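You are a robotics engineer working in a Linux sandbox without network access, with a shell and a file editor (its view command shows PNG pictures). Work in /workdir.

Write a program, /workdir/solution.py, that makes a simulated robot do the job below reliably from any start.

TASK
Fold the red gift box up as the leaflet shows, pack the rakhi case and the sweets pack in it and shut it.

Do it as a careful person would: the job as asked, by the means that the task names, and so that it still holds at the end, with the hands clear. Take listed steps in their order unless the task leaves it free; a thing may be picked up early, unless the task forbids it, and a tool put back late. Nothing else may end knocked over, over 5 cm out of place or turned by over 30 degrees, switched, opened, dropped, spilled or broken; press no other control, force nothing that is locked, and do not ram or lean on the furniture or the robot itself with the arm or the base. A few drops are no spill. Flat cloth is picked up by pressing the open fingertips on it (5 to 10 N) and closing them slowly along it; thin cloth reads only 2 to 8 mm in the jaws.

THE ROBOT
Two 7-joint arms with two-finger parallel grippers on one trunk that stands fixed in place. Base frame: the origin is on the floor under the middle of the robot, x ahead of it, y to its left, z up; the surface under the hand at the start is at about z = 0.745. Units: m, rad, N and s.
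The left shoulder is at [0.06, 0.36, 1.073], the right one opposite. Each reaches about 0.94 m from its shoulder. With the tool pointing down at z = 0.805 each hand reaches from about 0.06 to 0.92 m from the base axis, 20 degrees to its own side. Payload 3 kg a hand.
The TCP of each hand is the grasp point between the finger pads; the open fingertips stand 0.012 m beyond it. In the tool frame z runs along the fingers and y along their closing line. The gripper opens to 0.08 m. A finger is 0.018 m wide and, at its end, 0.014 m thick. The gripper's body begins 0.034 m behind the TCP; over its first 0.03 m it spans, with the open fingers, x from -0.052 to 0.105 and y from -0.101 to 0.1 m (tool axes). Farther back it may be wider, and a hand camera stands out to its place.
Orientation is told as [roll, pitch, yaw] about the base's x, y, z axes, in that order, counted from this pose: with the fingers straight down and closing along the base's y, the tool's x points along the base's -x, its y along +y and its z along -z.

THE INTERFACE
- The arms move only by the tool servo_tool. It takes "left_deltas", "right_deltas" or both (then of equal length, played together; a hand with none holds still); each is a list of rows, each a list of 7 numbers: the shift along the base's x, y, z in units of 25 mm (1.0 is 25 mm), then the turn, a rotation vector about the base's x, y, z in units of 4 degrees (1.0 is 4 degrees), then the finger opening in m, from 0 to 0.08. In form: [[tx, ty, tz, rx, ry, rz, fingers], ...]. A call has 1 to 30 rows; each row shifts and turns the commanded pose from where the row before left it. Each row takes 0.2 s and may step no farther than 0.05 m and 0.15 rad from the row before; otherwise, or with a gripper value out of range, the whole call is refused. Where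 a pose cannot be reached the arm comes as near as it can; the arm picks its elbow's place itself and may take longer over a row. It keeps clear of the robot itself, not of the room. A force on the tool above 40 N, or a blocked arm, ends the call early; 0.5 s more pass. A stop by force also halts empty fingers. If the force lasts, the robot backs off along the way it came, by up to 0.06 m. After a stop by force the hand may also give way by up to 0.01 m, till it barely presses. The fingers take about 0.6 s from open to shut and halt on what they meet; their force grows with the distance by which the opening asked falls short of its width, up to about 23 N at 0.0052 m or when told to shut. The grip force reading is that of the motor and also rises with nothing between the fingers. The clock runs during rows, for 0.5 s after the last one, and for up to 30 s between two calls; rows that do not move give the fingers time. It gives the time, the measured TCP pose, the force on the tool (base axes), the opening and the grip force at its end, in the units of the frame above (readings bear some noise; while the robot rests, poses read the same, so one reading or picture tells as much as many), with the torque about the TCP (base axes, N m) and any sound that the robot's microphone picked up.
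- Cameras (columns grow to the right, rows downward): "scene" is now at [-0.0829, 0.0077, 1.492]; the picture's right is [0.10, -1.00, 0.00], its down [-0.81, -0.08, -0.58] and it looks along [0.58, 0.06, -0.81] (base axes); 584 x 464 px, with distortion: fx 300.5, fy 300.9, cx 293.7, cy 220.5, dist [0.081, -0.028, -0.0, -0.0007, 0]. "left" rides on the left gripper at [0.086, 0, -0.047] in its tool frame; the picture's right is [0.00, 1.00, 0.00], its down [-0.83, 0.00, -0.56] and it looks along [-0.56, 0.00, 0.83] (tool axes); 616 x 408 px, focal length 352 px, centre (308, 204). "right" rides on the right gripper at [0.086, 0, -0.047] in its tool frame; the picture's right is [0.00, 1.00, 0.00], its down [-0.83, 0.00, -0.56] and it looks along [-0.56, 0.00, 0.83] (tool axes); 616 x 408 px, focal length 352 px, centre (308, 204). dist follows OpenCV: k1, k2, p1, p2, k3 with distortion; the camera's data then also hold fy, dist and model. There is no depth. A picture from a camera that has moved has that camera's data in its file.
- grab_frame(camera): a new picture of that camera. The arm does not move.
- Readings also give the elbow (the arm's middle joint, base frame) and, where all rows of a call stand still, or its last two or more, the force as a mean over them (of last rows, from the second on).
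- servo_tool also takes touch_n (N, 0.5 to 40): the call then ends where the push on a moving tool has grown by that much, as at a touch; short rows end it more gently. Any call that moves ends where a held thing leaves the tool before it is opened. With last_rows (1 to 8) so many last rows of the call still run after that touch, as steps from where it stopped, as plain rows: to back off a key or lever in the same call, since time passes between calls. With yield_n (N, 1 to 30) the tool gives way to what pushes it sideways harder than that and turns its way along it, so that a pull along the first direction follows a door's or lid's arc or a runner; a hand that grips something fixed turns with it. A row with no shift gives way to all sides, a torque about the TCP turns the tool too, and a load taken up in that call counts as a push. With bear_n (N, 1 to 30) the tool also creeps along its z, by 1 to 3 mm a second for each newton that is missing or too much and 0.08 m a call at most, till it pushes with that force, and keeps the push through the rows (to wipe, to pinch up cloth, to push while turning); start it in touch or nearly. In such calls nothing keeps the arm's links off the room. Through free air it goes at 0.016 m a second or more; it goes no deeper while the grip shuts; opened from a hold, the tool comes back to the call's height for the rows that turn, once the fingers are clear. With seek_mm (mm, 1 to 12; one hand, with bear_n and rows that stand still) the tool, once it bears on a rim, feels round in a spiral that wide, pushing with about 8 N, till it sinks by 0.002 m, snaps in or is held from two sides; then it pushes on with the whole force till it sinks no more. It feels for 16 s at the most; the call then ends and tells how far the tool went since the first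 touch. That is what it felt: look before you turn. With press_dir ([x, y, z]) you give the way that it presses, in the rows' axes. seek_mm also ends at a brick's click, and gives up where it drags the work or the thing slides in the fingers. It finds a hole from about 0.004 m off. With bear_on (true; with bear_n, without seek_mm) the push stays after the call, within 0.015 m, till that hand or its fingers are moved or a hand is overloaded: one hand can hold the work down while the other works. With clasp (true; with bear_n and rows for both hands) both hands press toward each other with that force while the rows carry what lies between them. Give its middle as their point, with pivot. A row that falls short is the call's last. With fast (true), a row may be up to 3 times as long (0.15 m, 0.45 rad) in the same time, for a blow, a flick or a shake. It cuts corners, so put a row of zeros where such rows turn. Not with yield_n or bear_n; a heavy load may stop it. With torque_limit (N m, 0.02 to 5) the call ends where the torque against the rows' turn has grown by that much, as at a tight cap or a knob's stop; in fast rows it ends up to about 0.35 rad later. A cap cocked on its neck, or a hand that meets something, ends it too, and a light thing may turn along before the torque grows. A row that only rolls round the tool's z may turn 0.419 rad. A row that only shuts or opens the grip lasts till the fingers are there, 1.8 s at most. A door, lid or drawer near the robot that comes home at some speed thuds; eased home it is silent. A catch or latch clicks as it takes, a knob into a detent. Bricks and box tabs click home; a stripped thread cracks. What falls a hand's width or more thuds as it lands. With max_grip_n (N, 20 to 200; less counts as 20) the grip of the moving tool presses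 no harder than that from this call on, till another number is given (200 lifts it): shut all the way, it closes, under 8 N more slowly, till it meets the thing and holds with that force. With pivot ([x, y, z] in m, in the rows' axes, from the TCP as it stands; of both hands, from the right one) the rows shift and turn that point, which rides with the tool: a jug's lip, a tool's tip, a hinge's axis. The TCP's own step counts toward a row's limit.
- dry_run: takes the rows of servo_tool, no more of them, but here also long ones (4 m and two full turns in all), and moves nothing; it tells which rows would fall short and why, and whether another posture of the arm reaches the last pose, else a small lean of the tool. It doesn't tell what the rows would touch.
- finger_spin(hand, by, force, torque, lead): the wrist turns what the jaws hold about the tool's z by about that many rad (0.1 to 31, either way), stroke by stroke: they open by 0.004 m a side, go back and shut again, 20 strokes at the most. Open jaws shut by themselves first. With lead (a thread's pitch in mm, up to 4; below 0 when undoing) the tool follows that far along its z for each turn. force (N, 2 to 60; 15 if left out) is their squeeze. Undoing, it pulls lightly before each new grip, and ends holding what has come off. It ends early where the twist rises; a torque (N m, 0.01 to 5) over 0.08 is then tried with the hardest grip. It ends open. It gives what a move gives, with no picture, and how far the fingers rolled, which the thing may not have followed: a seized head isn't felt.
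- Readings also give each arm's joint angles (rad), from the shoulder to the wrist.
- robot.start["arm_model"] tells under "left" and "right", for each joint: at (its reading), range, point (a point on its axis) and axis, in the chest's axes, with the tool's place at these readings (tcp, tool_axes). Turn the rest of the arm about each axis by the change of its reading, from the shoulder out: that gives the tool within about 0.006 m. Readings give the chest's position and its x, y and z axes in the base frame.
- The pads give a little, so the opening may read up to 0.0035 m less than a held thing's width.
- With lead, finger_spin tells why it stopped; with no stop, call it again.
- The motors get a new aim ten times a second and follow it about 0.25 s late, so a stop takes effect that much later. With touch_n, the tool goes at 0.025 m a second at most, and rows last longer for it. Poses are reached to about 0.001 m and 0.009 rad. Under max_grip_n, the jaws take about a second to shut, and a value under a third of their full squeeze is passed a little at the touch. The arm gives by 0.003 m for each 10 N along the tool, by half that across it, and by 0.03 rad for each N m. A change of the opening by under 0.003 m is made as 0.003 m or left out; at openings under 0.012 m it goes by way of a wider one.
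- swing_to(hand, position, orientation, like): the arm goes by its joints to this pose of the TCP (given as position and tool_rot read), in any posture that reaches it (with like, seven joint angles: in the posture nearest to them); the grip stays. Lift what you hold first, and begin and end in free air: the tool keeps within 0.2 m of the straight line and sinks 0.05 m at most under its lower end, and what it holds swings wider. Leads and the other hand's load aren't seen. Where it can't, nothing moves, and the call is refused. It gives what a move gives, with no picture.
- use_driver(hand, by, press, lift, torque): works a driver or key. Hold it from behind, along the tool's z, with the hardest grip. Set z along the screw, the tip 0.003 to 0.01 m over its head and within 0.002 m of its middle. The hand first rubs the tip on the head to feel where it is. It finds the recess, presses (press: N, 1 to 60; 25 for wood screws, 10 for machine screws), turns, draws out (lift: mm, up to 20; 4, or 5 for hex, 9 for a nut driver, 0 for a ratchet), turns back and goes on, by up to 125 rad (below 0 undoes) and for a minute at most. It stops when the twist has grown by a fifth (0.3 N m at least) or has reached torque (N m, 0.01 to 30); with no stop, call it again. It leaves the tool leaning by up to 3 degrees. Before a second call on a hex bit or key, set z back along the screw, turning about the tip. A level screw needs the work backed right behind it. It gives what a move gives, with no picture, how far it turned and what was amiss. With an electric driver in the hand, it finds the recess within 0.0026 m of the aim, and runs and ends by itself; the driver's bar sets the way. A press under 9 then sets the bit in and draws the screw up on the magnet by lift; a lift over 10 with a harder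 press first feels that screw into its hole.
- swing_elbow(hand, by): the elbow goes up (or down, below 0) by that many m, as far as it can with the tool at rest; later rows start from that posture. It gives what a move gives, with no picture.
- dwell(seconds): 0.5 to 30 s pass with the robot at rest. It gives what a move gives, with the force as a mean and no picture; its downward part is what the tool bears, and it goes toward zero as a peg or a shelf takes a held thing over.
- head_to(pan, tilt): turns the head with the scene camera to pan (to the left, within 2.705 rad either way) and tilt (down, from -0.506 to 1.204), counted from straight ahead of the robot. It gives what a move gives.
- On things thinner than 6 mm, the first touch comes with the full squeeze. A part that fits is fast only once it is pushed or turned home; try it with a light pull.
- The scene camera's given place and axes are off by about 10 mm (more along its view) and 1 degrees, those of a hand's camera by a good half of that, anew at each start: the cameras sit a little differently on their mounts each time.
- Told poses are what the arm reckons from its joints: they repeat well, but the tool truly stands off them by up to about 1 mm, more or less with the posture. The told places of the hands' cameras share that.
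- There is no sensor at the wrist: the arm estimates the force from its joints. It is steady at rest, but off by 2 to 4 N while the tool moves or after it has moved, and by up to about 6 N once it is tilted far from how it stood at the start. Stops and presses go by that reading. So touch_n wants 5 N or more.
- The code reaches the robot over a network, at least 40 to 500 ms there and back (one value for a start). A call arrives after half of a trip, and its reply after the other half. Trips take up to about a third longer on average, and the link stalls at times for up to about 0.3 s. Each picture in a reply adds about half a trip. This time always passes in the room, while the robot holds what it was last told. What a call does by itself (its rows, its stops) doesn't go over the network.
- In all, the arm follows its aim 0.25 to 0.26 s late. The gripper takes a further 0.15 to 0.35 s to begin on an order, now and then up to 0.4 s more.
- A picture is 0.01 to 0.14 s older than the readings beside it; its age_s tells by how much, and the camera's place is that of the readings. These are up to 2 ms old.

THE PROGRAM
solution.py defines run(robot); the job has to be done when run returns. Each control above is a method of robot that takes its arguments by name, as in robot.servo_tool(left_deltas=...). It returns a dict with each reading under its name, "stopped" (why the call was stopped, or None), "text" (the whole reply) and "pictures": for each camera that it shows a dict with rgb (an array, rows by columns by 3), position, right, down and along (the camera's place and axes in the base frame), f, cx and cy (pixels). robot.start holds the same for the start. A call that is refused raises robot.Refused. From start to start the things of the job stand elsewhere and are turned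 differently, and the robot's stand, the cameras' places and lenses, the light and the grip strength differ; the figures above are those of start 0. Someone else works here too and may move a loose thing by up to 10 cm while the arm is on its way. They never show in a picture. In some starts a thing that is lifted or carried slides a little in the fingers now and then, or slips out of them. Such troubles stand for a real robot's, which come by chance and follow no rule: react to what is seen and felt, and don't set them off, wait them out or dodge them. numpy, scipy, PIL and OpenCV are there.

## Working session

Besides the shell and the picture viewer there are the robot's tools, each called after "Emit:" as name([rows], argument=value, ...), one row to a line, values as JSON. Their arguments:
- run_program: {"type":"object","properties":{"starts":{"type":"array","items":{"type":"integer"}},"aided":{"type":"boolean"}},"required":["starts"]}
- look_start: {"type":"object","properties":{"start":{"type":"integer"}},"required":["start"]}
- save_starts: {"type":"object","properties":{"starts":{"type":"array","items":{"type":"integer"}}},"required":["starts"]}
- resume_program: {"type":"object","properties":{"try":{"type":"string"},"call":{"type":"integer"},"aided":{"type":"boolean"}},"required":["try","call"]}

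Start 0 reads:
time_s: 0.0
left_position: [0.4205, 0.3034, 1.0815]
left_tool_rot: [0.0, 0.0, 0.0]
left_force: [0.0, 0.0, 0.0]
left_wrist_torque: [0.0, 0.0, 0.0]
left_gripper_width: 0.08
left_grip_force: 0.0
left_joint angles: [0.079, -0.583, 0.072, 2.606, 0.044, 1.117, 0.119]
left_elbow: [-0.045, 0.3619, 1.3819]
right_position: [0.5045, -0.1157, 1.0663]
right_tool_rot: [0.0, 0.0, 0.0]
right_force: [0.0, 0.0, 0.0]
right_wrist_torque: [0.0, 0.0, 0.0]
right_gripper_width: 0.08
right_grip_force: 0.1
right_joint angles: [0.403, -0.115, 0.096, 2.215, 0.012, 1.04, 0.492]
right_elbow: [0.0991, -0.335, 1.3959]
chest position: [0.0002, -0.0, 1.0731]
chest axes: [[1.0, 0.0004, 0.0], [-0.0004, 1.0, 0.0], [0.0, 0.0, 1.0]]
head pan, tilt: [0.096, 0.949]
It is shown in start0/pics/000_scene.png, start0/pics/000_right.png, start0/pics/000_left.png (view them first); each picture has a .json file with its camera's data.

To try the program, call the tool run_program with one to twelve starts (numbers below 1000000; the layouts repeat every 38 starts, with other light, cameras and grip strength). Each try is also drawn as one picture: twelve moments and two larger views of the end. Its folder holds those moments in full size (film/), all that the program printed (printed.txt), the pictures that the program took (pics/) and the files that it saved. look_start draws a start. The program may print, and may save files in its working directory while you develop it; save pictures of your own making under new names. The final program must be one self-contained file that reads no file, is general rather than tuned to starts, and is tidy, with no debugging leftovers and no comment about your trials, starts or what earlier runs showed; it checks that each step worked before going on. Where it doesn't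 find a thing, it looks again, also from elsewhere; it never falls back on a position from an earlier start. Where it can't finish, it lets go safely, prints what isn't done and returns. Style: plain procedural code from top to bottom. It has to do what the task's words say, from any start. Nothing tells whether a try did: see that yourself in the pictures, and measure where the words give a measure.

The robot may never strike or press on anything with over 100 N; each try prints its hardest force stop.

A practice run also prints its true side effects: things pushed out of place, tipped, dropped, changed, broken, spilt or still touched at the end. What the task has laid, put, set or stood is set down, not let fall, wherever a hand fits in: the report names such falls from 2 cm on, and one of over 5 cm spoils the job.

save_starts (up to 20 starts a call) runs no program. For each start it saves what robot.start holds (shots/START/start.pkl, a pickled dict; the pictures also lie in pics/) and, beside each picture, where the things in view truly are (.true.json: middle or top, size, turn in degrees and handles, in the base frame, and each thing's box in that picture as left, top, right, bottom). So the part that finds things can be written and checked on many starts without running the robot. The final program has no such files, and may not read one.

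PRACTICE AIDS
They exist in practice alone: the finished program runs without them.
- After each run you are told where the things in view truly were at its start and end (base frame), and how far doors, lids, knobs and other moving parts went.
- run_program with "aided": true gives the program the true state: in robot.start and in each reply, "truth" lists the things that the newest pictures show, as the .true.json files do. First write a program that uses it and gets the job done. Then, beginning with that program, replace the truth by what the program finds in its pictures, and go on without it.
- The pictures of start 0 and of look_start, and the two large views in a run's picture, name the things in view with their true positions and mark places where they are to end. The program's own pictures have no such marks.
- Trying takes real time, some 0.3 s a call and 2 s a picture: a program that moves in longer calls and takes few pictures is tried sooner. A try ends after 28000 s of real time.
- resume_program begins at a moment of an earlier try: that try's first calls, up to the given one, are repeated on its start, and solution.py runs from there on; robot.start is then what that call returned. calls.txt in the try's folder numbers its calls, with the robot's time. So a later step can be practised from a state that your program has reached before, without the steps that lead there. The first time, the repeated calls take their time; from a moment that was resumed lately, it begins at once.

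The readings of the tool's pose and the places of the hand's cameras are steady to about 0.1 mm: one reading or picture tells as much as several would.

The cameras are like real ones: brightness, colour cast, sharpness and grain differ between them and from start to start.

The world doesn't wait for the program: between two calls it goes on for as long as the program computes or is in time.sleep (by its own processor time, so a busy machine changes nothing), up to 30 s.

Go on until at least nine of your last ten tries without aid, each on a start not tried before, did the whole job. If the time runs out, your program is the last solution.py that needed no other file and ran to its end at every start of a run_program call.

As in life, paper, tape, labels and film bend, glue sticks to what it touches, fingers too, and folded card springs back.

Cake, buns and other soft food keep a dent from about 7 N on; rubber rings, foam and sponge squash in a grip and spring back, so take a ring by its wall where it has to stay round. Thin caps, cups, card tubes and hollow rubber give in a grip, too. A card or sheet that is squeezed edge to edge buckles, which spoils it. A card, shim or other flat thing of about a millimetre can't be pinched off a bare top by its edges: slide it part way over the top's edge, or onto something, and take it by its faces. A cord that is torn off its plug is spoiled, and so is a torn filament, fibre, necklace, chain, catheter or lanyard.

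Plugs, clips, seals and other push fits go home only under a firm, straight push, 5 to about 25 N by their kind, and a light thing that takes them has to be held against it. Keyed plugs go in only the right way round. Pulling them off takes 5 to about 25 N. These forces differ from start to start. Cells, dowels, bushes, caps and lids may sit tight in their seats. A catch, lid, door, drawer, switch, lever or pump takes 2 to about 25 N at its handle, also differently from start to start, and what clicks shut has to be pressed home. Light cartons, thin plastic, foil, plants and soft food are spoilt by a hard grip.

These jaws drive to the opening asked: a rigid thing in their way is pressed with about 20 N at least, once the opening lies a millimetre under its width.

```bash
cd /workdir; ls -laR . | head -50; cat start0/pics/*.json
```

```text
.:
total 16
drwxr-xr-x  4 agent agent 4096 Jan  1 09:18 .
drwxr-xr-x 22 root  root  4096 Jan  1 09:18 ..
drwxr-xr-x  2 agent agent 4096 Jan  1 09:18 pics
drwxr-xr-x  3 agent agent 4096 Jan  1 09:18 start0

./pics:
total 8
drwxr-xr-x 2 agent agent 4096 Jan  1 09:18 .
drwxr-xr-x 4 agent agent 4096 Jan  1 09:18 ..

./start0:
total 12
drwxr-xr-x 3 agent agent 4096 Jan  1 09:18 .
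drwxr-xr-x 4 agent agent 4096 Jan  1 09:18 ..
drwxr-xr-x 2 agent agent 4096 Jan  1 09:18 pics

./start0/pics:
total 1072
drwxr-xr-x 2 agent agent   4096 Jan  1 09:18 .
drwxr-xr-x 3 agent agent   4096 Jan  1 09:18 ..
-rw-r--r-- 1 agent agent    196 Jan  1  1970 000_left.json
-rw-r--r-- 1 agent agent 317070 Jan  1  1970 000_left.png
-rw-r--r-- 1 agent agent    196 Jan  1  1970 000_right.json
-rw-r--r-- 1 agent agent 394984 Jan  1  1970 000_right.png
-rw-r--r-- 1 agent agent    273 Jan  1  1970 000_scene.json
-rw-r--r-- 1 agent agent 357499 Jan  1  1970 000_scene.png
{"position": [0.3343, 0.304, 1.1288], "right": [0.0004, 1.0, -0.0002], "down": [0.8264, -0.0002, 0.5631], "along": [0.5631, -0.0003, -0.8264], "f": 352.3, "cx": 308.0, "cy": 204.0, "age_s": 0.033}{"position": [0.4186, -0.116, 1.1138], "right": [-0.0005, 1.0, -0.0001], "down": [0.8267, 0.0004, 0.5626], "along": [0.5626, 0.0002, -0.8267], "f": 352.3, "cx": 308.0, "cy": 204.0, "age_s": 0.034}{"position": [-0.0829, 0.0077, 1.492], "right": [0.0958, -0.9954, 0.0], "down": [-0.8098, -0.0779, -0.5815], "along": [0.5788, 0.0557, -0.8135], "f": 300.5, "cx": 293.7, "cy": 220.5, "fy": 300.9, "dist": [0.081, -0.028, -0.0, -0.0007, 0], "model": "radial", "age_s": 0.047}
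```

View /workdir/start0/pics/000_scene.png

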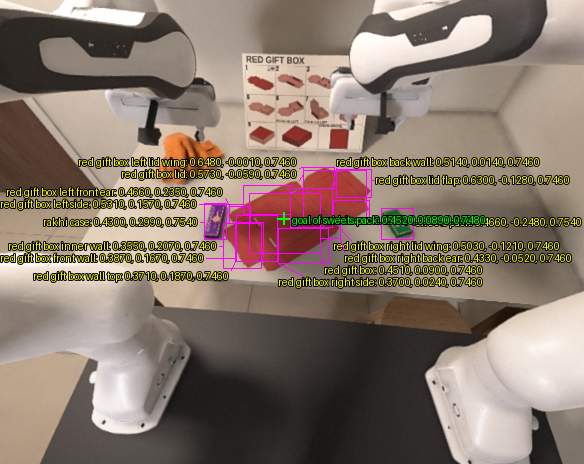

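View /workdir/start0/pics/000_right.png

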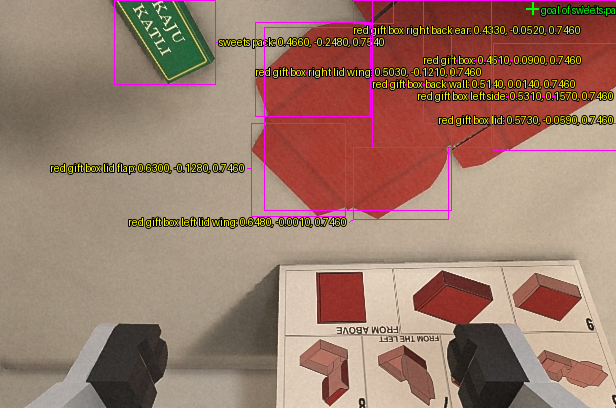

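View /workdir/start0/pics/000_left.png

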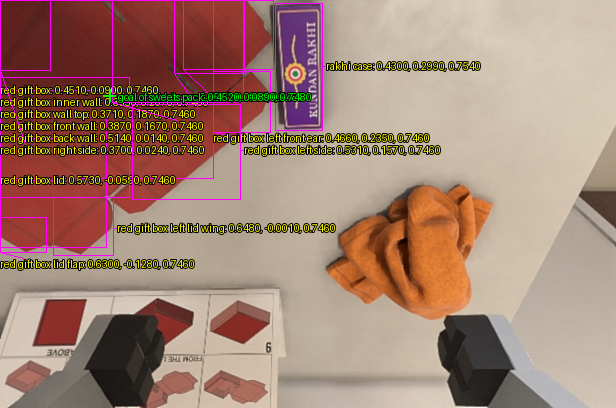

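Emit:
save_starts(starts=[0,1,2,3,4,5,6,7,8,9,10,11,12,13,14,15,16,17,18,19])

```text
shots/0: start.pkl, pics/000_scene.true.json, pics/000_right.true.json, pics/000_left.true.json
shots/1: start.pkl, pics/000_scene.true.json, pics/000_right.true.json, pics/000_left.true.json
shots/2: start.pkl, pics/000_scene.true.json, pics/000_right.true.json, pics/000_left.true.json
shots/3: start.pkl, pics/000_scene.true.json, pics/000_right.true.json, pics/000_left.true.json
shots/4: start.pkl, pics/000_scene.true.json, pics/000_right.true.json, pics/000_left.true.json
shots/5: start.pkl, pics/000_scene.true.json, pics/000_right.true.json, pics/000_left.true.json
shots/6: start.pkl, pics/000_scene.true.json, pics/000_right.true.json, pics/000_left.true.json
shots/7: start.pkl, pics/000_scene.true.json, pics/000_right.true.json, pics/000_left.true.json
shots/8: start.pkl, pics/000_scene.true.json, pics/000_right.true.json, pics/000_left.true.json
shots/9: start.pkl, pics/000_scene.true.json, pics/000_right.true.json, pics/000_left.true.json
shots/10: start.pkl, pics/000_scene.true.json, pics/000_right.true.json, pics/000_left.true.json
shots/11: start.pkl, pics/000_scene.true.json, pics/000_right.true.json, pics/000_left.true.json
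shots/12: start.pkl, pics/000_scene.true.json, pics/000_right.true.json, pics/000_left.true.json
shots/13: start.pkl, pics/000_scene.true.json, pics/000_right.true.json, pics/000_left.true.json
shots/14: start.pkl, pics/000_scene.true.json, pics/000_right.true.json, pics/000_left.true.json
shots/15: start.pkl, pics/000_scene.true.json, pics/000_right.true.json, pics/000_left.true.json
shots/16: start.pkl, pics/000_scene.true.json, pics/000_right.true.json, pics/000_left.true.json
shots/17: start.pkl, pics/000_scene.true.json, pics/000_right.true.json, pics/000_left.true.json
shots/18: start.pkl, pics/000_scene.true.json, pics/000_right.true.json, pics/000_left.true.json
shots/19: start.pkl, pics/000_scene.true.json, pics/000_right.true.json, pics/000_left.true.json
```

```bash
cd /workdir; ls -R shots | head -30; cat shots/0/pics/*scene.true.json; nproc; free -g; python3 -V; pip list 2>/dev/null
```

```text
shots:
0
1
10
11
12
13
14
15
16
17
18
19
2
3
4
5
6
7
8
9

shots/0:
pics
start.pkl

shots/0/pics:
000_left.json
000_left.png
000_left.true.json
{"time_s": 0.0, "things": [{"name": "red gift box", "centre": [0.451, 0.09, 0.746], "size": [0.163, 0.153, 0.003], "yaw": -141.0, "tilt": 0, "foot_top_z": [0.745, 0.748], "box": [249, 193, 320, 253]}, {"name": "rakhi case", "centre": [0.43, 0.299, 0.754], "size": [0.12, 0.042, 0.018], "yaw": -178.0, "tilt": 0, "foot_top_z": [0.745, 0.763], "box": [204, 203, 226, 239]}, {"name": "red gift box inside", "top": [0.452, 0.089, 0.748], "size": [0.136, 0.116], "yaw": -141.0}, {"name": "sweets pack", "centre": [0.466, -0.248, 0.754], "size": [0.09, 0.05, 0.018], "yaw": 23.0, "tilt": 0, "foot_top_z": [0.745, 0.763], "box": [381, 208, 413, 239]}, {"name": "red gift box right lid wing", "centre": [0.503, -0.121, 0.746], "handles": [[0.5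, -0.136, 0.746]], "moves": "turns", "axis": [-0.64, 0.77, 0.0], "pivot": [0.514, -0.108, 0.746], "now": 0.0, "shut_open": [90.0, 0.0], "box": [333, 200, 369, 221]}, {"name": "red gift box lid", "centre": [0.573, -0.059, 0.746], "moves": "turns", "axis": [-0.77, -0.64, 0.0], "pivot": [0.528, -0.004, 0.746], "now": 0.0, "shut_open": [90.0, 0.0], "box": [303, 170, 366, 219]}, {"name": "red gift box right back ear", "centre": [0.433, -0.052, 0.746], "handles": [[0.448, -0.064, 0.746]], "moves": "turns", "axis": [-0.77, -0.64, 0.0], "pivot": [0.416, -0.033, 0.746], "now": 0.0, "shut_open": [90.0, 0.0], "box": [320, 220, 340, 238]}, {"name": "red gift box lid flap", "centre": [0.63, -0.128, 0.746], "handles": [[0.637, -0.136, 0.746]], "moves": "turns", "axis": [-0.77, -0.64, 0.0], "pivot": [0.619, -0.114, 0.746], "now": 0.0, "shut_open": [90.0, 0.0], "box": [336, 169, 371, 197]}, {"name": "red gift box left front ear", "centre": [0.466, 0.235, 0.746], "handles": [[0.445, 0.246, 0.746]], "moves": "turns", "axis": [0.77, 0.64, 0.0], "pivot": [0.485, 0.213, 0.746], "now": -0.0, "shut_open": [90.0, 0.0], "box": [229, 206, 250, 223]}, {"name": "red gift box back wall", "centre": [0.514, 0.014, 0.746], "moves": "turns", "axis": [-0.77, -0.64, 0.0], "pivot": [0.499, 0.031, 0.746], "now": -0.0, "shut_open": [90.0, 0.0], "box": [290, 188, 332, 227]}, {"name": "red gift box inner wall", "centre": [0.355, 0.207, 0.746], "handles": [[0.346, 0.217, 0.746]], "moves": "turns", "axis": [0.77, 0.64, 0.0], "pivot": [0.369, 0.189, 0.746], "now": 0.0, "shut_open": [90.0, 0.0], "box": [223, 223, 261, 268]}, {"name": "red gift box wall top", "centre": [0.371, 0.187, 0.746], "moves": "turns", "axis": [0.77, 0.64, 0.0], "pivot": [0.373, 0.184, 0.746], "now": -0.0, "shut_open": [90.0, 0.0], "box": [235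, 222, 263, 261]}, {"name": "red gift box front wall", "centre": [0.387, 0.167, 0.746], "moves": "turns", "axis": [0.77, 0.64, 0.0], "pivot": [0.402, 0.149, 0.746], "now": -0.0, "shut_open": [90.0, 0.0], "box": [236, 215, 277, 261]}, {"name": "red gift box left lid wing", "centre": [0.648, -0.001, 0.746], "handles": [[0.664, -0.002, 0.746]], "moves": "turns", "axis": [0.64, -0.77, 0.0], "pivot": [0.633, -0.01, 0.746], "now": 0.0, "shut_open": [90.0, 0.0], "box": [303, 167, 334, 188]}, {"name": "red gift box right side", "centre": [0.37, 0.024, 0.746], "moves": "turns", "axis": [-0.64, 0.77, 0.0], "pivot": [0.388, 0.038, 0.746], "now": 0.0, "shut_open": [90.0, 0.0], "box": [278, 228, 328, 263]}, {"name": "red gift box left side", "centre": [0.531, 0.157, 0.746], "moves": "turns", "axis": [0.64, -0.77, 0.0], "pivot": [0.513, 0.142, 0.746], "now": 0.0, "shut_open": [90.0, 0.0], "box": [243, 185, 290, 214]}]}2
               total        used        free      shared  buff/cache   available
Mem:               3           0           3           0           0           3
Swap:              0           0           0
Python 3.13.15
```

```bash
cd /workdir; python3 -c "
import json,pickle
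for s in range(20):
    t=json.load(open(f'shots/{s}/pics/000_scene.true.json'))['things']
    print(s, [(x['name'],x['centre'],x['size'],x['yaw']) for x in t if 'centre' in x and 'size' in x])
d=pickle.load(open('shots/0/start.pkl','rb'))
for k,v in d.items():
    if k!='pictures': print(k,v)
print(d['pictures'].keys())
for k,v in d['pictures']['scene'].items(): print(k, getattr(v,'shape',v))
"; python3 -c "
import numpy, scipy, cv2, PIL; print(numpy.__version__, scipy.__version__, cv2.__version__, PIL.__version__)
import matplotlib"; python3 -c "import mujoco"
```

```text
0 [('red gift box', [0.451, 0.09, 0.746], [0.163, 0.153, 0.003], -141.0), ('rakhi case', [0.43, 0.299, 0.754], [0.12, 0.042, 0.018], -178.0), ('sweets pack', [0.466, -0.248, 0.754], [0.09, 0.05, 0.018], 23.0)]
1 [('red gift box', [0.516, -0.057, 0.746], [0.163, 0.153, 0.003], -136.0), ('rakhi case', [0.429, 0.203, 0.754], [0.12, 0.042, 0.018], -127.0), ('sweets pack', [0.459, -0.337, 0.754], [0.09, 0.05, 0.018], 35.0)]
2 [('red gift box', [0.484, 0.03, 0.746], [0.163, 0.153, 0.003], -119.0), ('rakhi case', [0.433, 0.295, 0.754], [0.12, 0.042, 0.018], 112.0), ('sweets pack', [0.502, -0.265, 0.754], [0.09, 0.05, 0.018], 173.0)]
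3 [('red gift box', [0.686, 0.069, 0.746], [0.163, 0.153, 0.003], 117.0), ('rakhi case', [0.654, 0.327, 0.754], [0.12, 0.042, 0.018], -16.0), ('sweets pack', [0.652, -0.281, 0.754], [0.09, 0.05, 0.018], 94.0)]
4 [('red gift box', [0.472, -0.063, 0.746], [0.163, 0.153, 0.003], -71.0), ('rakhi case', [0.501, 0.243, 0.754], [0.12, 0.042, 0.018], -58.0), ('sweets pack', [0.515, -0.231, 0.754], [0.09, 0.05, 0.018], -174.0), ('gift box leaflet', [0.961, -0.058, 0.878], [0.42, 0.193, 0.265], -92.0)]
5 [('red gift box', [0.508, 0.017, 0.746], [0.163, 0.153, 0.003], -72.0), ('rakhi case', [0.454, 0.237, 0.754], [0.12, 0.042, 0.018], -113.0), ('sweets pack', [0.437, -0.257, 0.754], [0.09, 0.05, 0.018], -73.0)]
6 [('red gift box', [0.469, -0.121, 0.746], [0.163, 0.153, 0.003], -87.0), ('rakhi case', [0.522, 0.162, 0.754], [0.12, 0.042, 0.018], -49.0), ('sweets pack', [0.526, -0.333, 0.754], [0.09, 0.05, 0.018], 44.0)]
7 [('red gift box', [0.523, 0.001, 0.746], [0.163, 0.153, 0.003], -96.0), ('rakhi case', [0.517, 0.264, 0.754], [0.12, 0.042, 0.018], 63.0), ('sweets pack', [0.484, -0.212, 0.754], [0.09, 0.05, 0.018], 134.0)]
8 [('red gift box', [0.533, -0.032, 0.746], [0.163, 0.153, 0.003], -125.0), ('rakhi case', [0.541, 0.313, 0.754], [0.12, 0.042, 0.018], -137.0), ('sweets pack', [0.489, -0.224, 0.754], [0.09, 0.05, 0.018], -131.0)]
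9 [('red gift box', [0.525, 0.044, 0.746], [0.163, 0.153, 0.003], -101.0), ('rakhi case', [0.553, 0.359, 0.754], [0.12, 0.042, 0.018], -61.0), ('sweets pack', [0.531, -0.183, 0.754], [0.09, 0.05, 0.018], 64.0)]
10 [('red gift box', [0.578, -0.122, 0.746], [0.163, 0.153, 0.003], -117.0), ('rakhi case', [0.588, 0.156, 0.754], [0.12, 0.042, 0.018], 135.0), ('sweets pack', [0.593, -0.324, 0.754], [0.09, 0.05, 0.018], -61.0)]
11 [('red gift box', [0.573, -0.068, 0.746], [0.163, 0.153, 0.003], -94.0), ('rakhi case', [0.587, 0.156, 0.754], [0.12, 0.042, 0.018], 154.0), ('sweets pack', [0.607, -0.267, 0.754], [0.09, 0.05, 0.018], -69.0)]
12 [('red gift box', [0.528, -0.022, 0.746], [0.163, 0.153, 0.003], -97.0), ('rakhi case', [0.575, 0.197, 0.754], [0.12, 0.042, 0.018], 20.0), ('sweets pack', [0.529, -0.309, 0.754], [0.09, 0.05, 0.018], 167.0)]
13 [('red gift box', [0.454, 0.104, 0.746], [0.163, 0.153, 0.003], -123.0), ('rakhi case', [0.498, 0.309, 0.754], [0.12, 0.042, 0.018], -154.0), ('sweets pack', [0.445, -0.211, 0.754], [0.09, 0.05, 0.018], 101.0)]
14 [('red gift box', [0.475, -0.02, 0.746], [0.163, 0.153, 0.003], -89.0), ('rakhi case', [0.553, 0.188, 0.754], [0.12, 0.042, 0.018], -168.0), ('sweets pack', [0.553, -0.249, 0.754], [0.09, 0.05, 0.018], 146.0)]
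15 [('red gift box', [0.534, -0.026, 0.746], [0.163, 0.153, 0.003], -99.0), ('rakhi case', [0.544, 0.276, 0.754], [0.12, 0.042, 0.018], 127.0), ('sweets pack', [0.559, -0.245, 0.754], [0.09, 0.05, 0.018], 36.0)]
16 [('red gift box', [0.588, 0.028, 0.746], [0.163, 0.153, 0.003], 124.0), ('rakhi case', [0.54, 0.318, 0.754], [0.12, 0.042, 0.018], -112.0), ('sweets pack', [0.51, -0.196, 0.754], [0.09, 0.05, 0.018], 36.0)]
17 [('red gift box', [0.537, 0.01, 0.746], [0.163, 0.153, 0.003], -75.0), ('rakhi case', [0.573, 0.309, 0.754], [0.12, 0.042, 0.018], 91.0), ('sweets pack', [0.575, -0.242, 0.754], [0.09, 0.05, 0.018], -21.0)]
18 [('red gift box', [0.576, -0.016, 0.746], [0.163, 0.153, 0.003], -88.0), ('rakhi case', [0.564, 0.202, 0.754], [0.12, 0.042, 0.018], -160.0), ('sweets pack', [0.564, -0.25, 0.754], [0.09, 0.05, 0.018], -33.0)]
19 [('red gift box', [0.471, 0.08, 0.746], [0.163, 0.153, 0.003], -109.0), ('rakhi case', [0.478, 0.291, 0.754], [0.12, 0.042, 0.018], -163.0), ('sweets pack', [0.44, -0.184, 0.754], [0.09, 0.05, 0.018], 123.0)]
stopped None
text time_s: 0.0
left_position: [0.4205, 0.3034, 1.0815]
left_tool_rot: [0.0, 0.0, 0.0]
left_force: [0.0, 0.0, 0.0]
left_wrist_torque: [0.0, 0.0, 0.0]
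left_gripper_width: 0.08
left_grip_force: 0.0
left_joint angles: [0.079, -0.583, 0.072, 2.606, 0.044, 1.117, 0.119]
left_elbow: [-0.045, 0.3619, 1.3819]
right_position: [0.5045, -0.1157, 1.0663]
right_tool_rot: [0.0, 0.0, 0.0]
right_force: [0.0, 0.0, 0.0]
right_wrist_torque: [0.0, 0.0, 0.0]
right_gripper_width: 0.08
right_grip_force: 0.1
right_joint angles: [0.403, -0.115, 0.096, 2.215, 0.012, 1.04, 0.492]
right_elbow: [0.0991, -0.335, 1.3959]
chest position: [0.0002, -0.0, 1.0731]
chest axes: [[1.0, 0.0004, 0.0], [-0.0004, 1.0, 0.0], [0.0, 0.0, 1.0]]
head pan, tilt: [0.096, 0.949]
time_s 0.0
left_position [0.4205, 0.3034, 1.0815]
left_tool_rot [0.0, 0.0, 0.0]
left_force [0.0, 0.0, 0.0]
left_wrist_torque [0.0, 0.0, 0.0]
left_gripper_width 0.08
left_grip_force 0.0
left_joint angles [0.079, -0.583, 0.072, 2.606, 0.044, 1.117, 0.119]
left_elbow [-0.045, 0.3619, 1.3819]
right_position [0.5045, -0.1157, 1.0663]
right_tool_rot [0.0, 0.0, 0.0]
right_force [0.0, 0.0, 0.0]
right_wrist_torque [0.0, 0.0, 0.0]
right_gripper_width 0.08
right_grip_force 0.1
right_joint angles [0.403, -0.115, 0.096, 2.215, 0.012, 1.04, 0.492]
right_elbow [0.0991, -0.335, 1.3959]
chest position [0.0002, -0.0, 1.0731]
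chest axes [[1.0, 0.0004, 0.0], [-0.0004, 1.0, 0.0], [0.0, 0.0, 1.0]]
head pan, tilt [0.096, 0.949]
arm_model {'left': {'at': [0.07871, -0.58259, 0.07086, 2.60508, 0.04328, 1.11771, 0.11903], 'range': [[-2.86234, 2.86234], [-1.72788, 1.72788], [-2.86234, 2.86234], [0.10472, 3.03687], [-2.86234, 2.86234], [-0.57596, 3.12414], [-3.64774, 2.07694]], 'point': [[0.06, 0.36, 0.0], [0.06, 0.36, 0.0], [-0.1133, 0.3737, 0.2639], [-0.0453, 0.3624, 0.3091], [0.333, 0.3136, 0.2154], [0.333, 0.3136, 0.2154], [0.4204, 0.3031, 0.1084]], 'axis': [[0.0, 0.0, -1.0], [0.0787, 0.9969, 0.0], [0.5485, -0.0433, -0.835], [0.1375, 0.9897, 0.039], [-0.893, 0.1068, 0.4372], [0.1188, 0.9929, 0.0], [-0.0006, 0.0001, 1.0]], 'slides': [False, False, False, False, False, False, False], 'tcp': [0.4205, 0.3031, 0.0084], 'tool_axes': [[-1.0, 0.0, -0.0006], [0.0, 1.0, -0.0001], [0.0006, -0.0001, -1.0]]}, 'right': {'at': [0.40369, -0.11467, 0.09582, 2.21517, 0.01274, 1.04057, 0.49201], 'range': [[-2.86234, 2.86234], [-1.72788, 1.72788], [-2.86234, 2.86234], [0.10472, 3.03687], [-2.86234, 2.86234], [-0.57596, 3.12414], [-3.64774, 2.07694]], 'point': [[0.06, -0.36, 0.0], [0.06, -0.36, 0.0], [0.0268, -0.3742, 0.3139], [0.0987, -0.3349, 0.3233], [0.4269, -0.1576, 0.2003], [0.4269, -0.1576, 0.2003], [0.5044, -0.116, 0.0933]], 'axis': [[0.0, 0.0, 1.0], [-0.3928, 0.9196, 0.0], [-0.1052, -0.0449, 0.9934], [-0.4784, 0.8781, -0.0109], [0.7602, 0.4079, -0.5056], [-0.4728, 0.8812, 0.0], [0.0001, 0.0, -1.0]], 'slides': [False, False, False, False, False, False, False], 'tcp': [0.5044, -0.116, -0.0067], 'tool_axes': [[-1.0, -0.0005, -0.0001], [-0.0005, 1.0, 0.0], [0.0001, 0.0, -1.0]]}}
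dict_keys(['scene', 'right', 'left'])
position (3,)
right (3,)
down (3,)
along (3,)
f 300.5
cx 293.7
cy 220.5
fy 300.9
dist (5,)
model radial
age_s 0.047
rgb (464, 584, 3)
2.3.5 1.16.1 4.12.0 12.3.0Traceback (most recent call last):
  File "<string>", line 3, in <module>
    import matplotlib
ModuleNotFoundError: No module named 'matplotlib'
```

```bash
cd /workdir; python3 -c "
from PIL import Image
W,H=584,464
for k in range(2):
    im=Image.new('RGB',(W*3,H*3))
    for i in range(9):
        im.paste(Image.open(f'shots/{k*9+i}/pics/000_scene.png'),((i%3)*W,(i//3)*H))
    im.save(f'/tmp/m{k}.png')
"
```

```text
(no output)
```

View /tmp/m0.png

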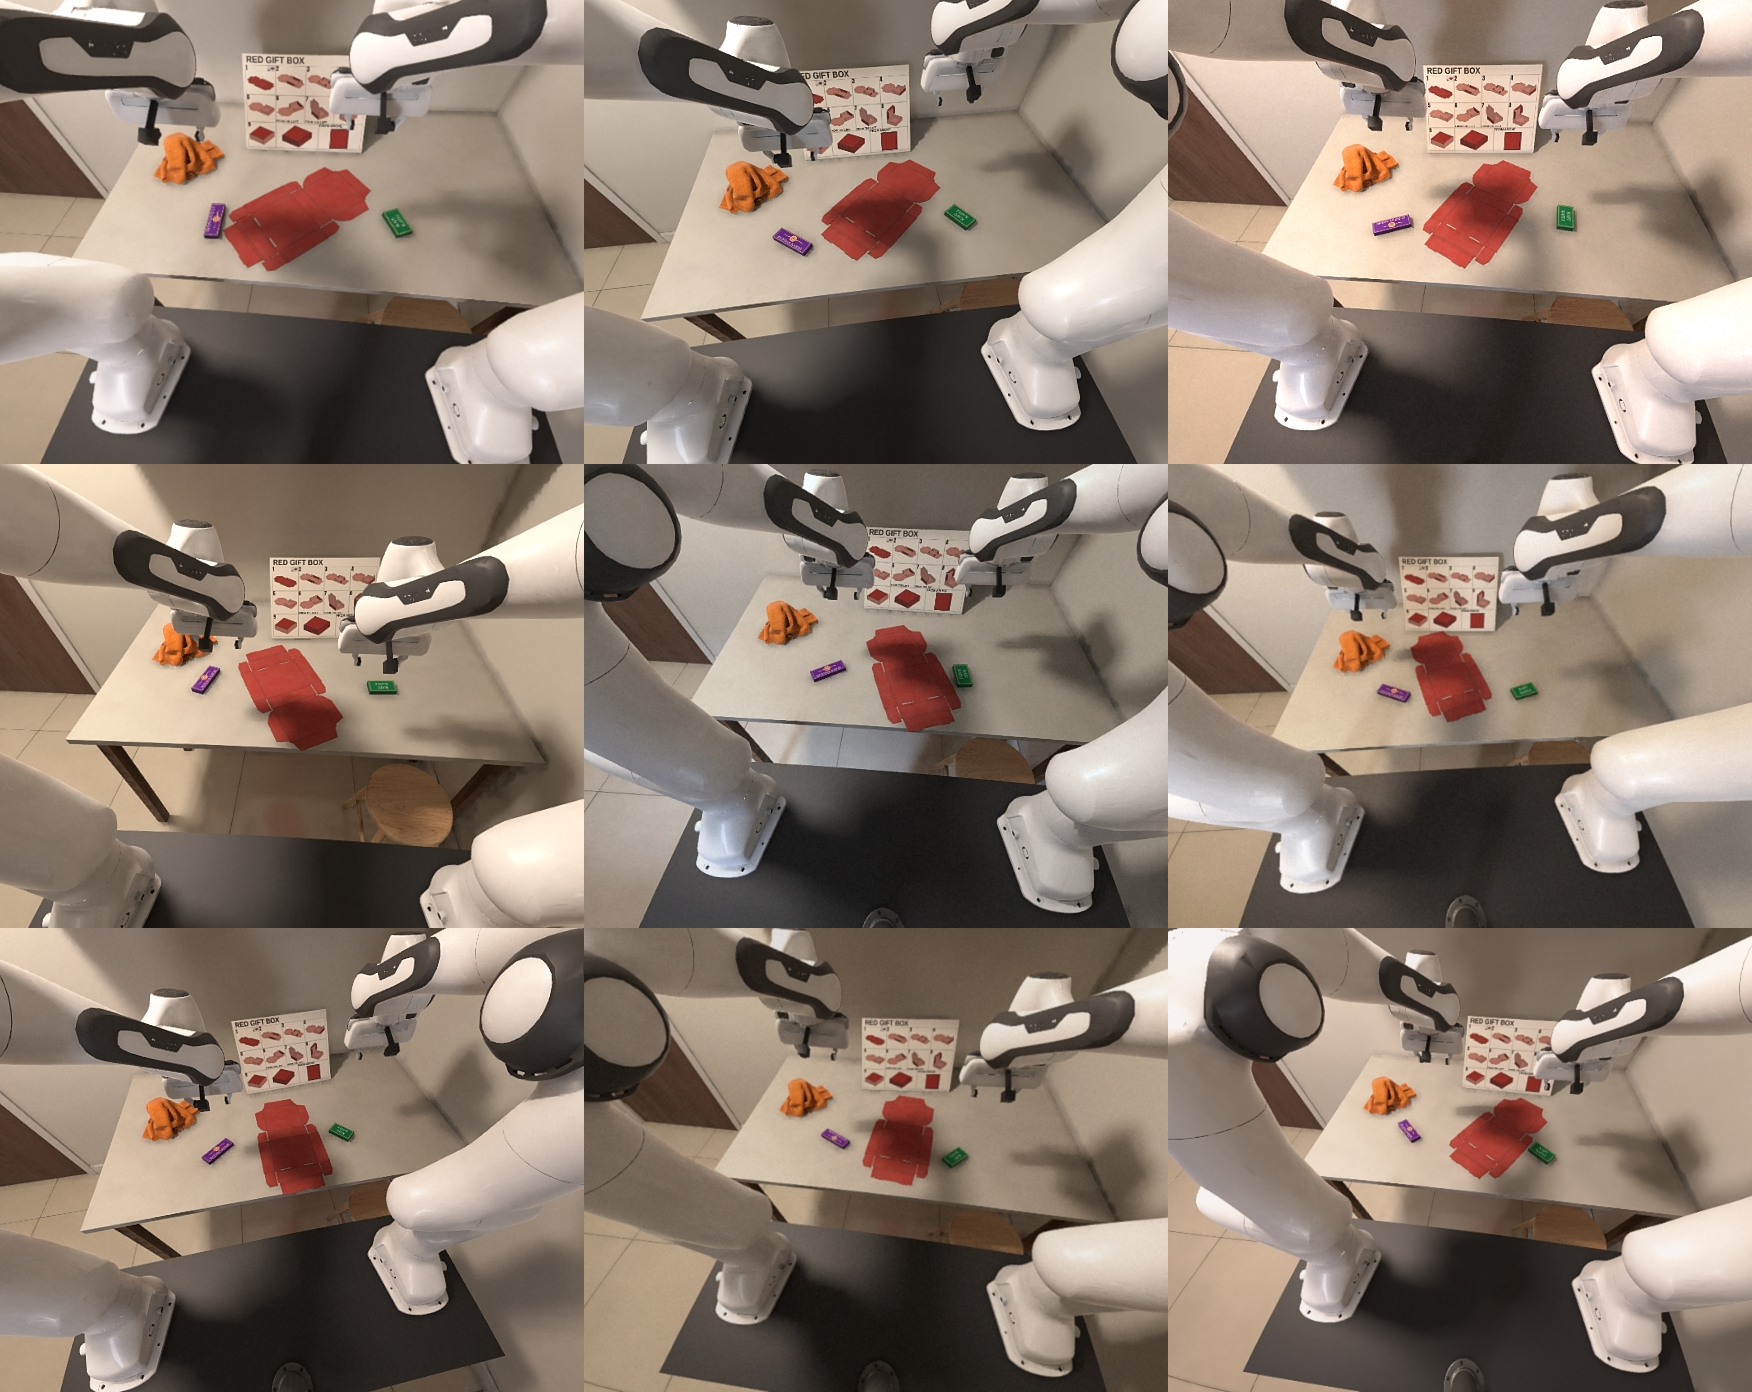

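Emit:
save_starts(starts=[20,21,22,23,24,25,26,27,28,29,30,31,32,33,34,35,36,37])

```text
shots/20: start.pkl, pics/000_scene.true.json, pics/000_right.true.json, pics/000_left.true.json
shots/21: start.pkl, pics/000_scene.true.json, pics/000_right.true.json, pics/000_left.true.json
shots/22: start.pkl, pics/000_scene.true.json, pics/000_right.true.json, pics/000_left.true.json
shots/23: start.pkl, pics/000_scene.true.json, pics/000_right.true.json, pics/000_left.true.json
shots/24: start.pkl, pics/000_scene.true.json, pics/000_right.true.json, pics/000_left.true.json
shots/25: start.pkl, pics/000_scene.true.json, pics/000_right.true.json, pics/000_left.true.json
shots/26: start.pkl, pics/000_scene.true.json, pics/000_right.true.json, pics/000_left.true.json
shots/27: start.pkl, pics/000_scene.true.json, pics/000_right.true.json, pics/000_left.true.json
shots/28: start.pkl, pics/000_scene.true.json, pics/000_right.true.json, pics/000_left.true.json
shots/29: start.pkl, pics/000_scene.true.json, pics/000_right.true.json, pics/000_left.true.json
shots/30: start.pkl, pics/000_scene.true.json, pics/000_right.true.json, pics/000_left.true.json
shots/31: start.pkl, pics/000_scene.true.json, pics/000_right.true.json, pics/000_left.true.json
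shots/32: start.pkl, pics/000_scene.true.json, pics/000_right.true.json, pics/000_left.true.json
shots/33: start.pkl, pics/000_scene.true.json, pics/000_right.true.json, pics/000_left.true.json
shots/34: start.pkl, pics/000_scene.true.json, pics/000_right.true.json, pics/000_left.true.json
shots/35: start.pkl, pics/000_scene.true.json, pics/000_right.true.json, pics/000_left.true.json
shots/36: start.pkl, pics/000_scene.true.json, pics/000_right.true.json, pics/000_left.true.json
shots/37: start.pkl, pics/000_scene.true.json, pics/000_right.true.json, pics/000_left.true.json
```

```bash
mkdir -p /workdir/dev && cd /workdir/dev && cat > lib0.py <<'EOF'
import numpy as np, cv2
from scipy.spatial.transform import Rotation as Rot
R0=np.diag([-1.,1,-1])
def rpy(r): return Rot.from_euler('xyz',r).as_matrix()@R0
def pose(rep,h): return np.array(rep[h+'_position'],float), rpy(rep[h+'_tool_rot'])
class S: pass
def rows_to(p0,R0_,p1,R1,g,v=0.04,w=0.13,nmin=1):
    rv=Rot.from_matrix(R1@R0_.T).as_rotvec()
    n=max(nmin,int(np.ceil(np.linalg.norm(p1-p0)/v)),int(np.ceil(np.linalg.norm(rv)/w)))
    return [list((p1-p0)/n/0.025)+list(rv/n/np.radians(4))+[g] for _ in range(n)]
def go(robot,h,p,R,g,v=0.04,w=0.13,**k):
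    p0,Ra=pose(S.rep,h)
    rows=rows_to(p0,Ra,np.array(p,float),R,g,v,w)
    for i in range(0,len(rows),30):
        S.rep=robot.servo_tool(**{h+'_deltas':rows[i:i+30]},**k)
        if S.rep['stopped']: print('STOP',S.rep['stopped']); break
    return S.rep
EOF
cat > e1.py <<'EOF'
def run(robot):
    S.rep=robot.start
    print([m for m in dir(robot) if not m.startswith('_')])
    r=go(robot,'left',[0.35,0.45,1.1],rpy([0,0,0]),0.08)
    print(r['text']); print(r.keys(), r['pictures'].keys())
    r=go(robot,'right',[0.70,-0.03,1.0],rpy([0,-0.35,0]),0.08)
    print(r['text'])
    r=robot.grab_frame(camera='right'); print(r['text'])
    for y in (0.1,0.0,-0.13):
      for z in (1.0,0.9):
        r=go(robot,'right',[0.76,y,z],rpy([0,-0.45,0]),0.08)
        r=robot.grab_frame(camera='right')
    for (x,y) in ((0.45,0.15),(0.55,0.05),(0.62,-0.08)):
        r=go(robot,'right',[x,y,0.95],rpy([0,0.59,0]),0.08)
        r=robot.grab_frame(camera='right')
    r=go(robot,'right',[0.4,-0.45,1.1],rpy([0,0,0]),0.08)
    r=robot.grab_frame(camera='scene')
EOF
cat lib0.py e1.py > ../solution.py
```

```text
(no output)
```

Emit:
run_program(starts=[0], aided=true)

```text
start 0: the program ran to its end; ended at 21 s after 23 calls; force stops 0; side effects: none; picture: runs/003_start0/film.png
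truly, at the start (base frame, m): red gift box middle [0.451, 0.09, 0.746], turned -141.0 degrees; rakhi case middle [0.43, 0.299, 0.754], turned -178.0 degrees; red gift box inside top [0.452, 0.089, 0.748], turned -141.0 degrees; sweets pack middle [0.466, -0.248, 0.754], turned 23.0 degrees; red gift box right lid wing middle [0.503, -0.121, 0.746], turned to 0.0 degrees (shut 90.0, open 0.0); red gift box lid middle [0.573, -0.059, 0.746], turned to 0.0 degrees (shut 90.0, open 0.0); red gift box right back ear middle [0.433, -0.052, 0.746], turned to 0.0 degrees (shut 90.0, open 0.0); red gift box lid flap middle [0.63, -0.128, 0.746], turned to 0.0 degrees (shut 90.0, open 0.0); red gift box left front ear middle [0.466, 0.235, 0.746], turned to -0.0 degrees (shut 90.0, open 0.0); red gift box back wall middle [0.514, 0.014, 0.746], turned to -0.0 degrees (shut 90.0, open 0.0); red gift box inner wall middle [0.355, 0.207, 0.746], turned to 0.0 degrees (shut 90.0, open 0.0); red gift box wall top middle [0.371, 0.187, 0.746], turned to -0.0 degrees (shut 90.0, open 0.0); red gift box front wall middle [0.387, 0.167, 0.746], turned to -0.0 degrees (shut 90.0, open 0.0); red gift box left lid wing middle [0.648, -0.001, 0.746], turned to 0.0 degrees (shut 90.0, open 0.0); red gift box right side middle [0.37, 0.024, 0.746], turned to 0.0 degrees (shut 90.0, open 0.0); red gift box left side middle [0.531, 0.157, 0.746], turned to 0.0 degrees (shut 90.0, open 0.0)
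truly, at the end (base frame, m): red gift box middle [0.451, 0.09, 0.746], turned -141.0 degrees; rakhi case middle [0.43, 0.299, 0.754], turned -178.0 degrees; red gift box inside top [0.452, 0.089, 0.748], turned -141.0 degrees; sweets pack middle [0.466, -0.248, 0.754], turned 23.0 degrees; red gift box inner wall middle [0.355, 0.207, 0.746], turned to 0.0 degrees (shut 90.0, open 0.0); red gift box left front ear middle [0.466, 0.235, 0.746], turned to -0.0 degrees (shut 90.0, open 0.0); red gift box wall top middle [0.371, 0.187, 0.746], turned to -0.0 degrees (shut 90.0, open 0.0)
truly, parts that move: red gift box right lid wing turns from 90 (shut) to 0 (open) degrees: 0 at the start, 0 to 0 on the way, 0 at the end; red gift box lid turns from 90 (shut) to 0 (open) degrees: 0 at the start, 0 to 0 on the way, 0 at the end; red gift box right back ear turns from 90 (shut) to 0 (open) degrees: 0 at the start, 0 to 0 on the way, 0 at the end; red gift box lid flap turns from 90 (shut) to 0 (open) degrees: 0 at the start, 0 to 0 on the way, 0 at the end; red gift box left front ear turns from 90 (shut) to 0 (open) degrees: -0 at the start, -0 to -0 on the way, -0 at the end; red gift box back wall turns from 90 (shut) to 0 (open) degrees: -0 at the start, -0 to -0 on the way, -0 at the end; red gift box inner wall turns from 90 (shut) to 0 (open) degrees: 0 at the start, 0 to 0 on the way, 0 at the end; red gift box wall top turns from 90 (shut) to 0 (open) degrees: -0 at the start, -0 to -0 on the way, -0 at the end
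['Refused', 'start']
time_s: 1.6
left_position: [0.3496, 0.4494, 1.0997]
left_tool_rot: [-0.004, -0.002, 0.0]
left_force: [0.3, -2.1, 0.8]
left_wrist_torque: [0.39, 0.12, -0.28]
left_gripper_width: 0.08
left_grip_force: 0.0
left_joint angles: [-0.094, -0.836, -0.176, 2.71, -0.133, 1.26, -0.173]
left_elbow: [-0.1209, 0.3569, 1.345]
right_position: [0.5046, -0.1158, 1.0663]
right_tool_rot: [0.0, 0.0, 0.0]
right_force: [-0.9, -0.8, 1.5]
right_wrist_torque: [0.08, -0.2, -0.03]
right_gripper_width: 0.08
right_grip_force: 0.0
right_joint angles: [0.403, -0.115, 0.096, 2.215, 0.012, 1.04, 0.492]
right_elbow: [0.0991, -0.335, 1.3959]
left joints allow a turn about the tool's z of: [4.363, -3.316]
chest position: [0.0003, -0.0001, 1.0731]
chest axes: [[1.0, 0.0, -0.0001], [0.0, 1.0, 0.0001], [0.0001, -0.0001, 1.0]]
head pan, tilt: [0.096, 0.949]
dict_keys(['stopped', 'text', 'time_s', 'left_position', 'left_tool_rot', 'left_force', 'left_wrist_torque', 'left_gripper_width', 'left_grip_force', 'left_joint angles', 'left_elbow', 'right_position', 'right_tool_rot', 'right_force', 'right_wrist_torque', 'right_gripper_width', 'right_grip_force', 'right_joint angles', 'right_elbow', "left joints allow a turn about the tool's z of", 'chest position', 'chest axes', 'head pan, tilt', 'truth', 'pictures']) dict_keys([])
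time_s: 3.3
left_position: [0.3495, 0.4495, 1.0998]
left_tool_rot: [0.0, -0.002, 0.0]
left_force: [-0.4, 0.3, 0.1]
left_wrist_torque: [0.12, 0.18, -0.32]
left_gripper_width: 0.08
left_grip_force: 0.1
left_joint angles: [-0.094, -0.834, -0.173, 2.709, -0.134, 1.262, -0.171]
left_elbow: [-0.1199, 0.3569, 1.3449]
right_position: [0.6998, -0.0301, 1.0]
right_tool_rot: [0.0, -0.344, 0.0]
right_force: [-0.3, -0.8, -0.1]
right_wrist_torque: [0.03, -0.23, 0.09]
right_gripper_width: 0.08
right_grip_force: 0.1
right_joint angles: [0.45, 0.454, 0.054, 1.719, -0.295, 0.684, 0.696]
right_elbow: [0.2489, -0.2641, 1.321]
right joints allow a turn about the tool's z of: [2.094, -4.712]
chest position: [0.0, -0.0, 1.0731]
chest axes: [[1.0, 0.0, 0.0001], [0.0, 1.0, 0.0], [-0.0001, 0.0, 1.0]]
head pan, tilt: [0.096, 0.949]
taken
```

```bash
cd /workdir; ls -R runs/003_start0; cat runs/003_start0/calls.txt
```

```text
runs/003_start0:
calls.txt
film
film.png
pics
printed.txt
solution.py

runs/003_start0/film:
00_0s.png
01_0s.png
02_6s.png
03_6s.png
04_12s.png
05_12s.png
06_18s.png
07_18s.png
08_21s.png
09_21s.png
10_21s.png
11_21s.png

runs/003_start0/pics:
000_left.json
000_left.png
000_right.json
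000_right.png
000_scene.json
000_scene.png
003_right.json
003_right.png
005_right.json
005_right.png
008_right.json
008_right.png
010_right.json
010_right.png
012_right.json
012_right.png
014_right.json
014_right.png
017_right.json
017_right.png
019_right.json
019_right.png
021_right.json
021_right.png
024_right.json
024_right.png
026_scene.json
026_scene.png
1 1.6 s servo_tool
2 3.3 s servo_tool
3 3.3 s grab_frame
4 4.7 s servo_tool
5 4.8 s grab_frame
6 5.9 s servo_tool
7 6.0 s grab_frame
8 7.7 s servo_tool
9 7.8 s grab_frame
10 9.0 s servo_tool
11 9.0 s grab_frame
12 10.8 s servo_tool
13 10.8 s grab_frame
14 12.0 s servo_tool
15 12.0 s grab_frame
16 14.8 s servo_tool
17 14.8 s grab_frame
18 16.2 s servo_tool
19 16.3 s grab_frame
20 17.6 s servo_tool
21 17.7 s grab_frame
22 20.7 s servo_tool
23 20.7 s grab_frame
```

View /workdir/runs/003_start0/film.png

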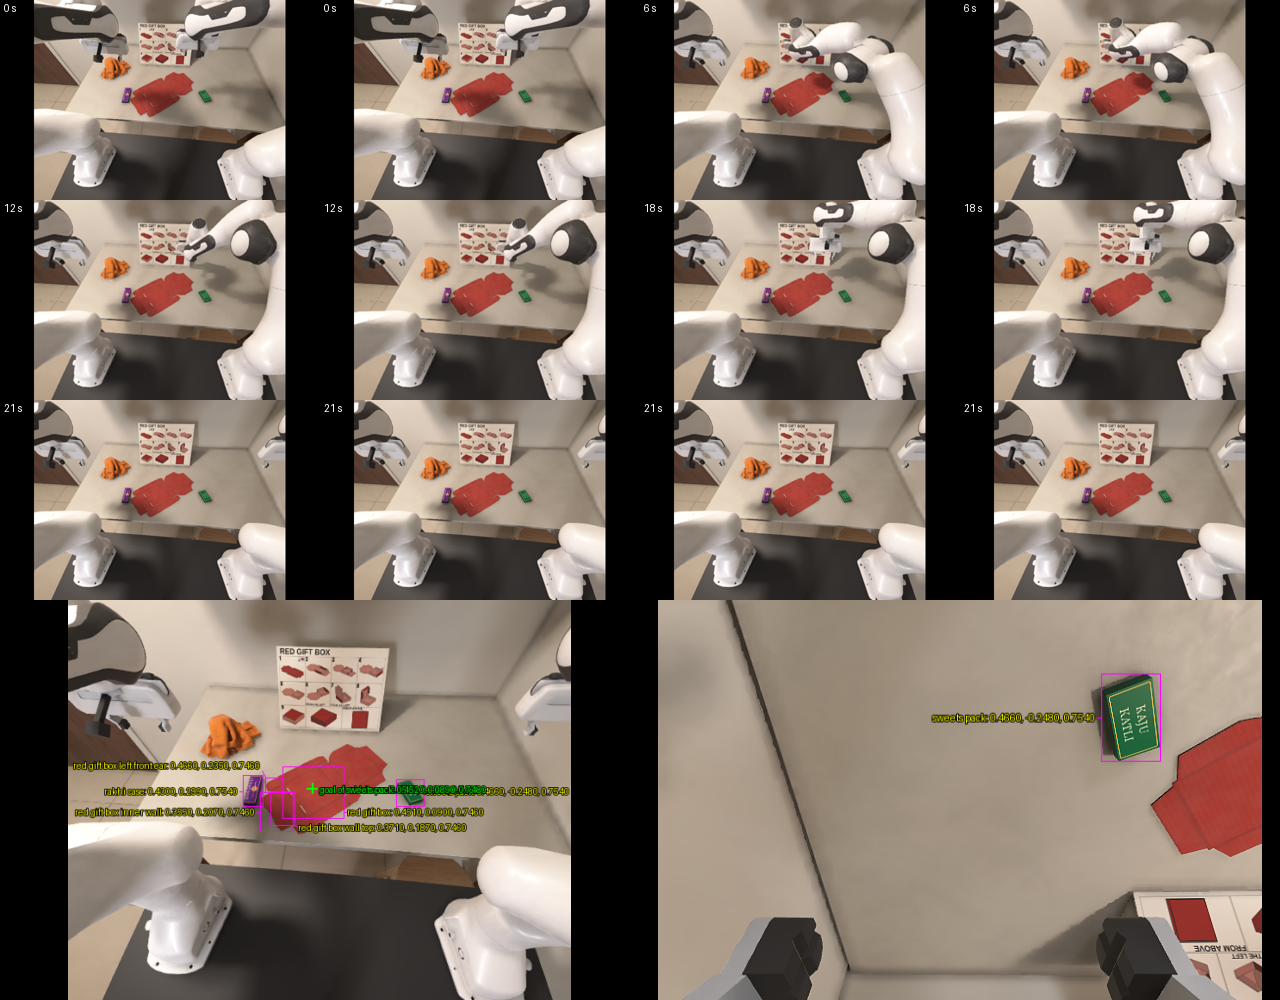

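```bash
cd /workdir/runs/003_start0/pics; python3 -c "
from PIL import Image
W,H=616,408
im=Image.new('RGB',(W*3,H*3))
for i,n in enumerate(['003','005','008','010','012','014','017','019','021']):
    im.paste(Image.open(f'{n}_right.png').rotate(180),((i%3)*W,(i//3)*H))
im.save('/tmp/m.png')
"
```

```text
(no output)
```

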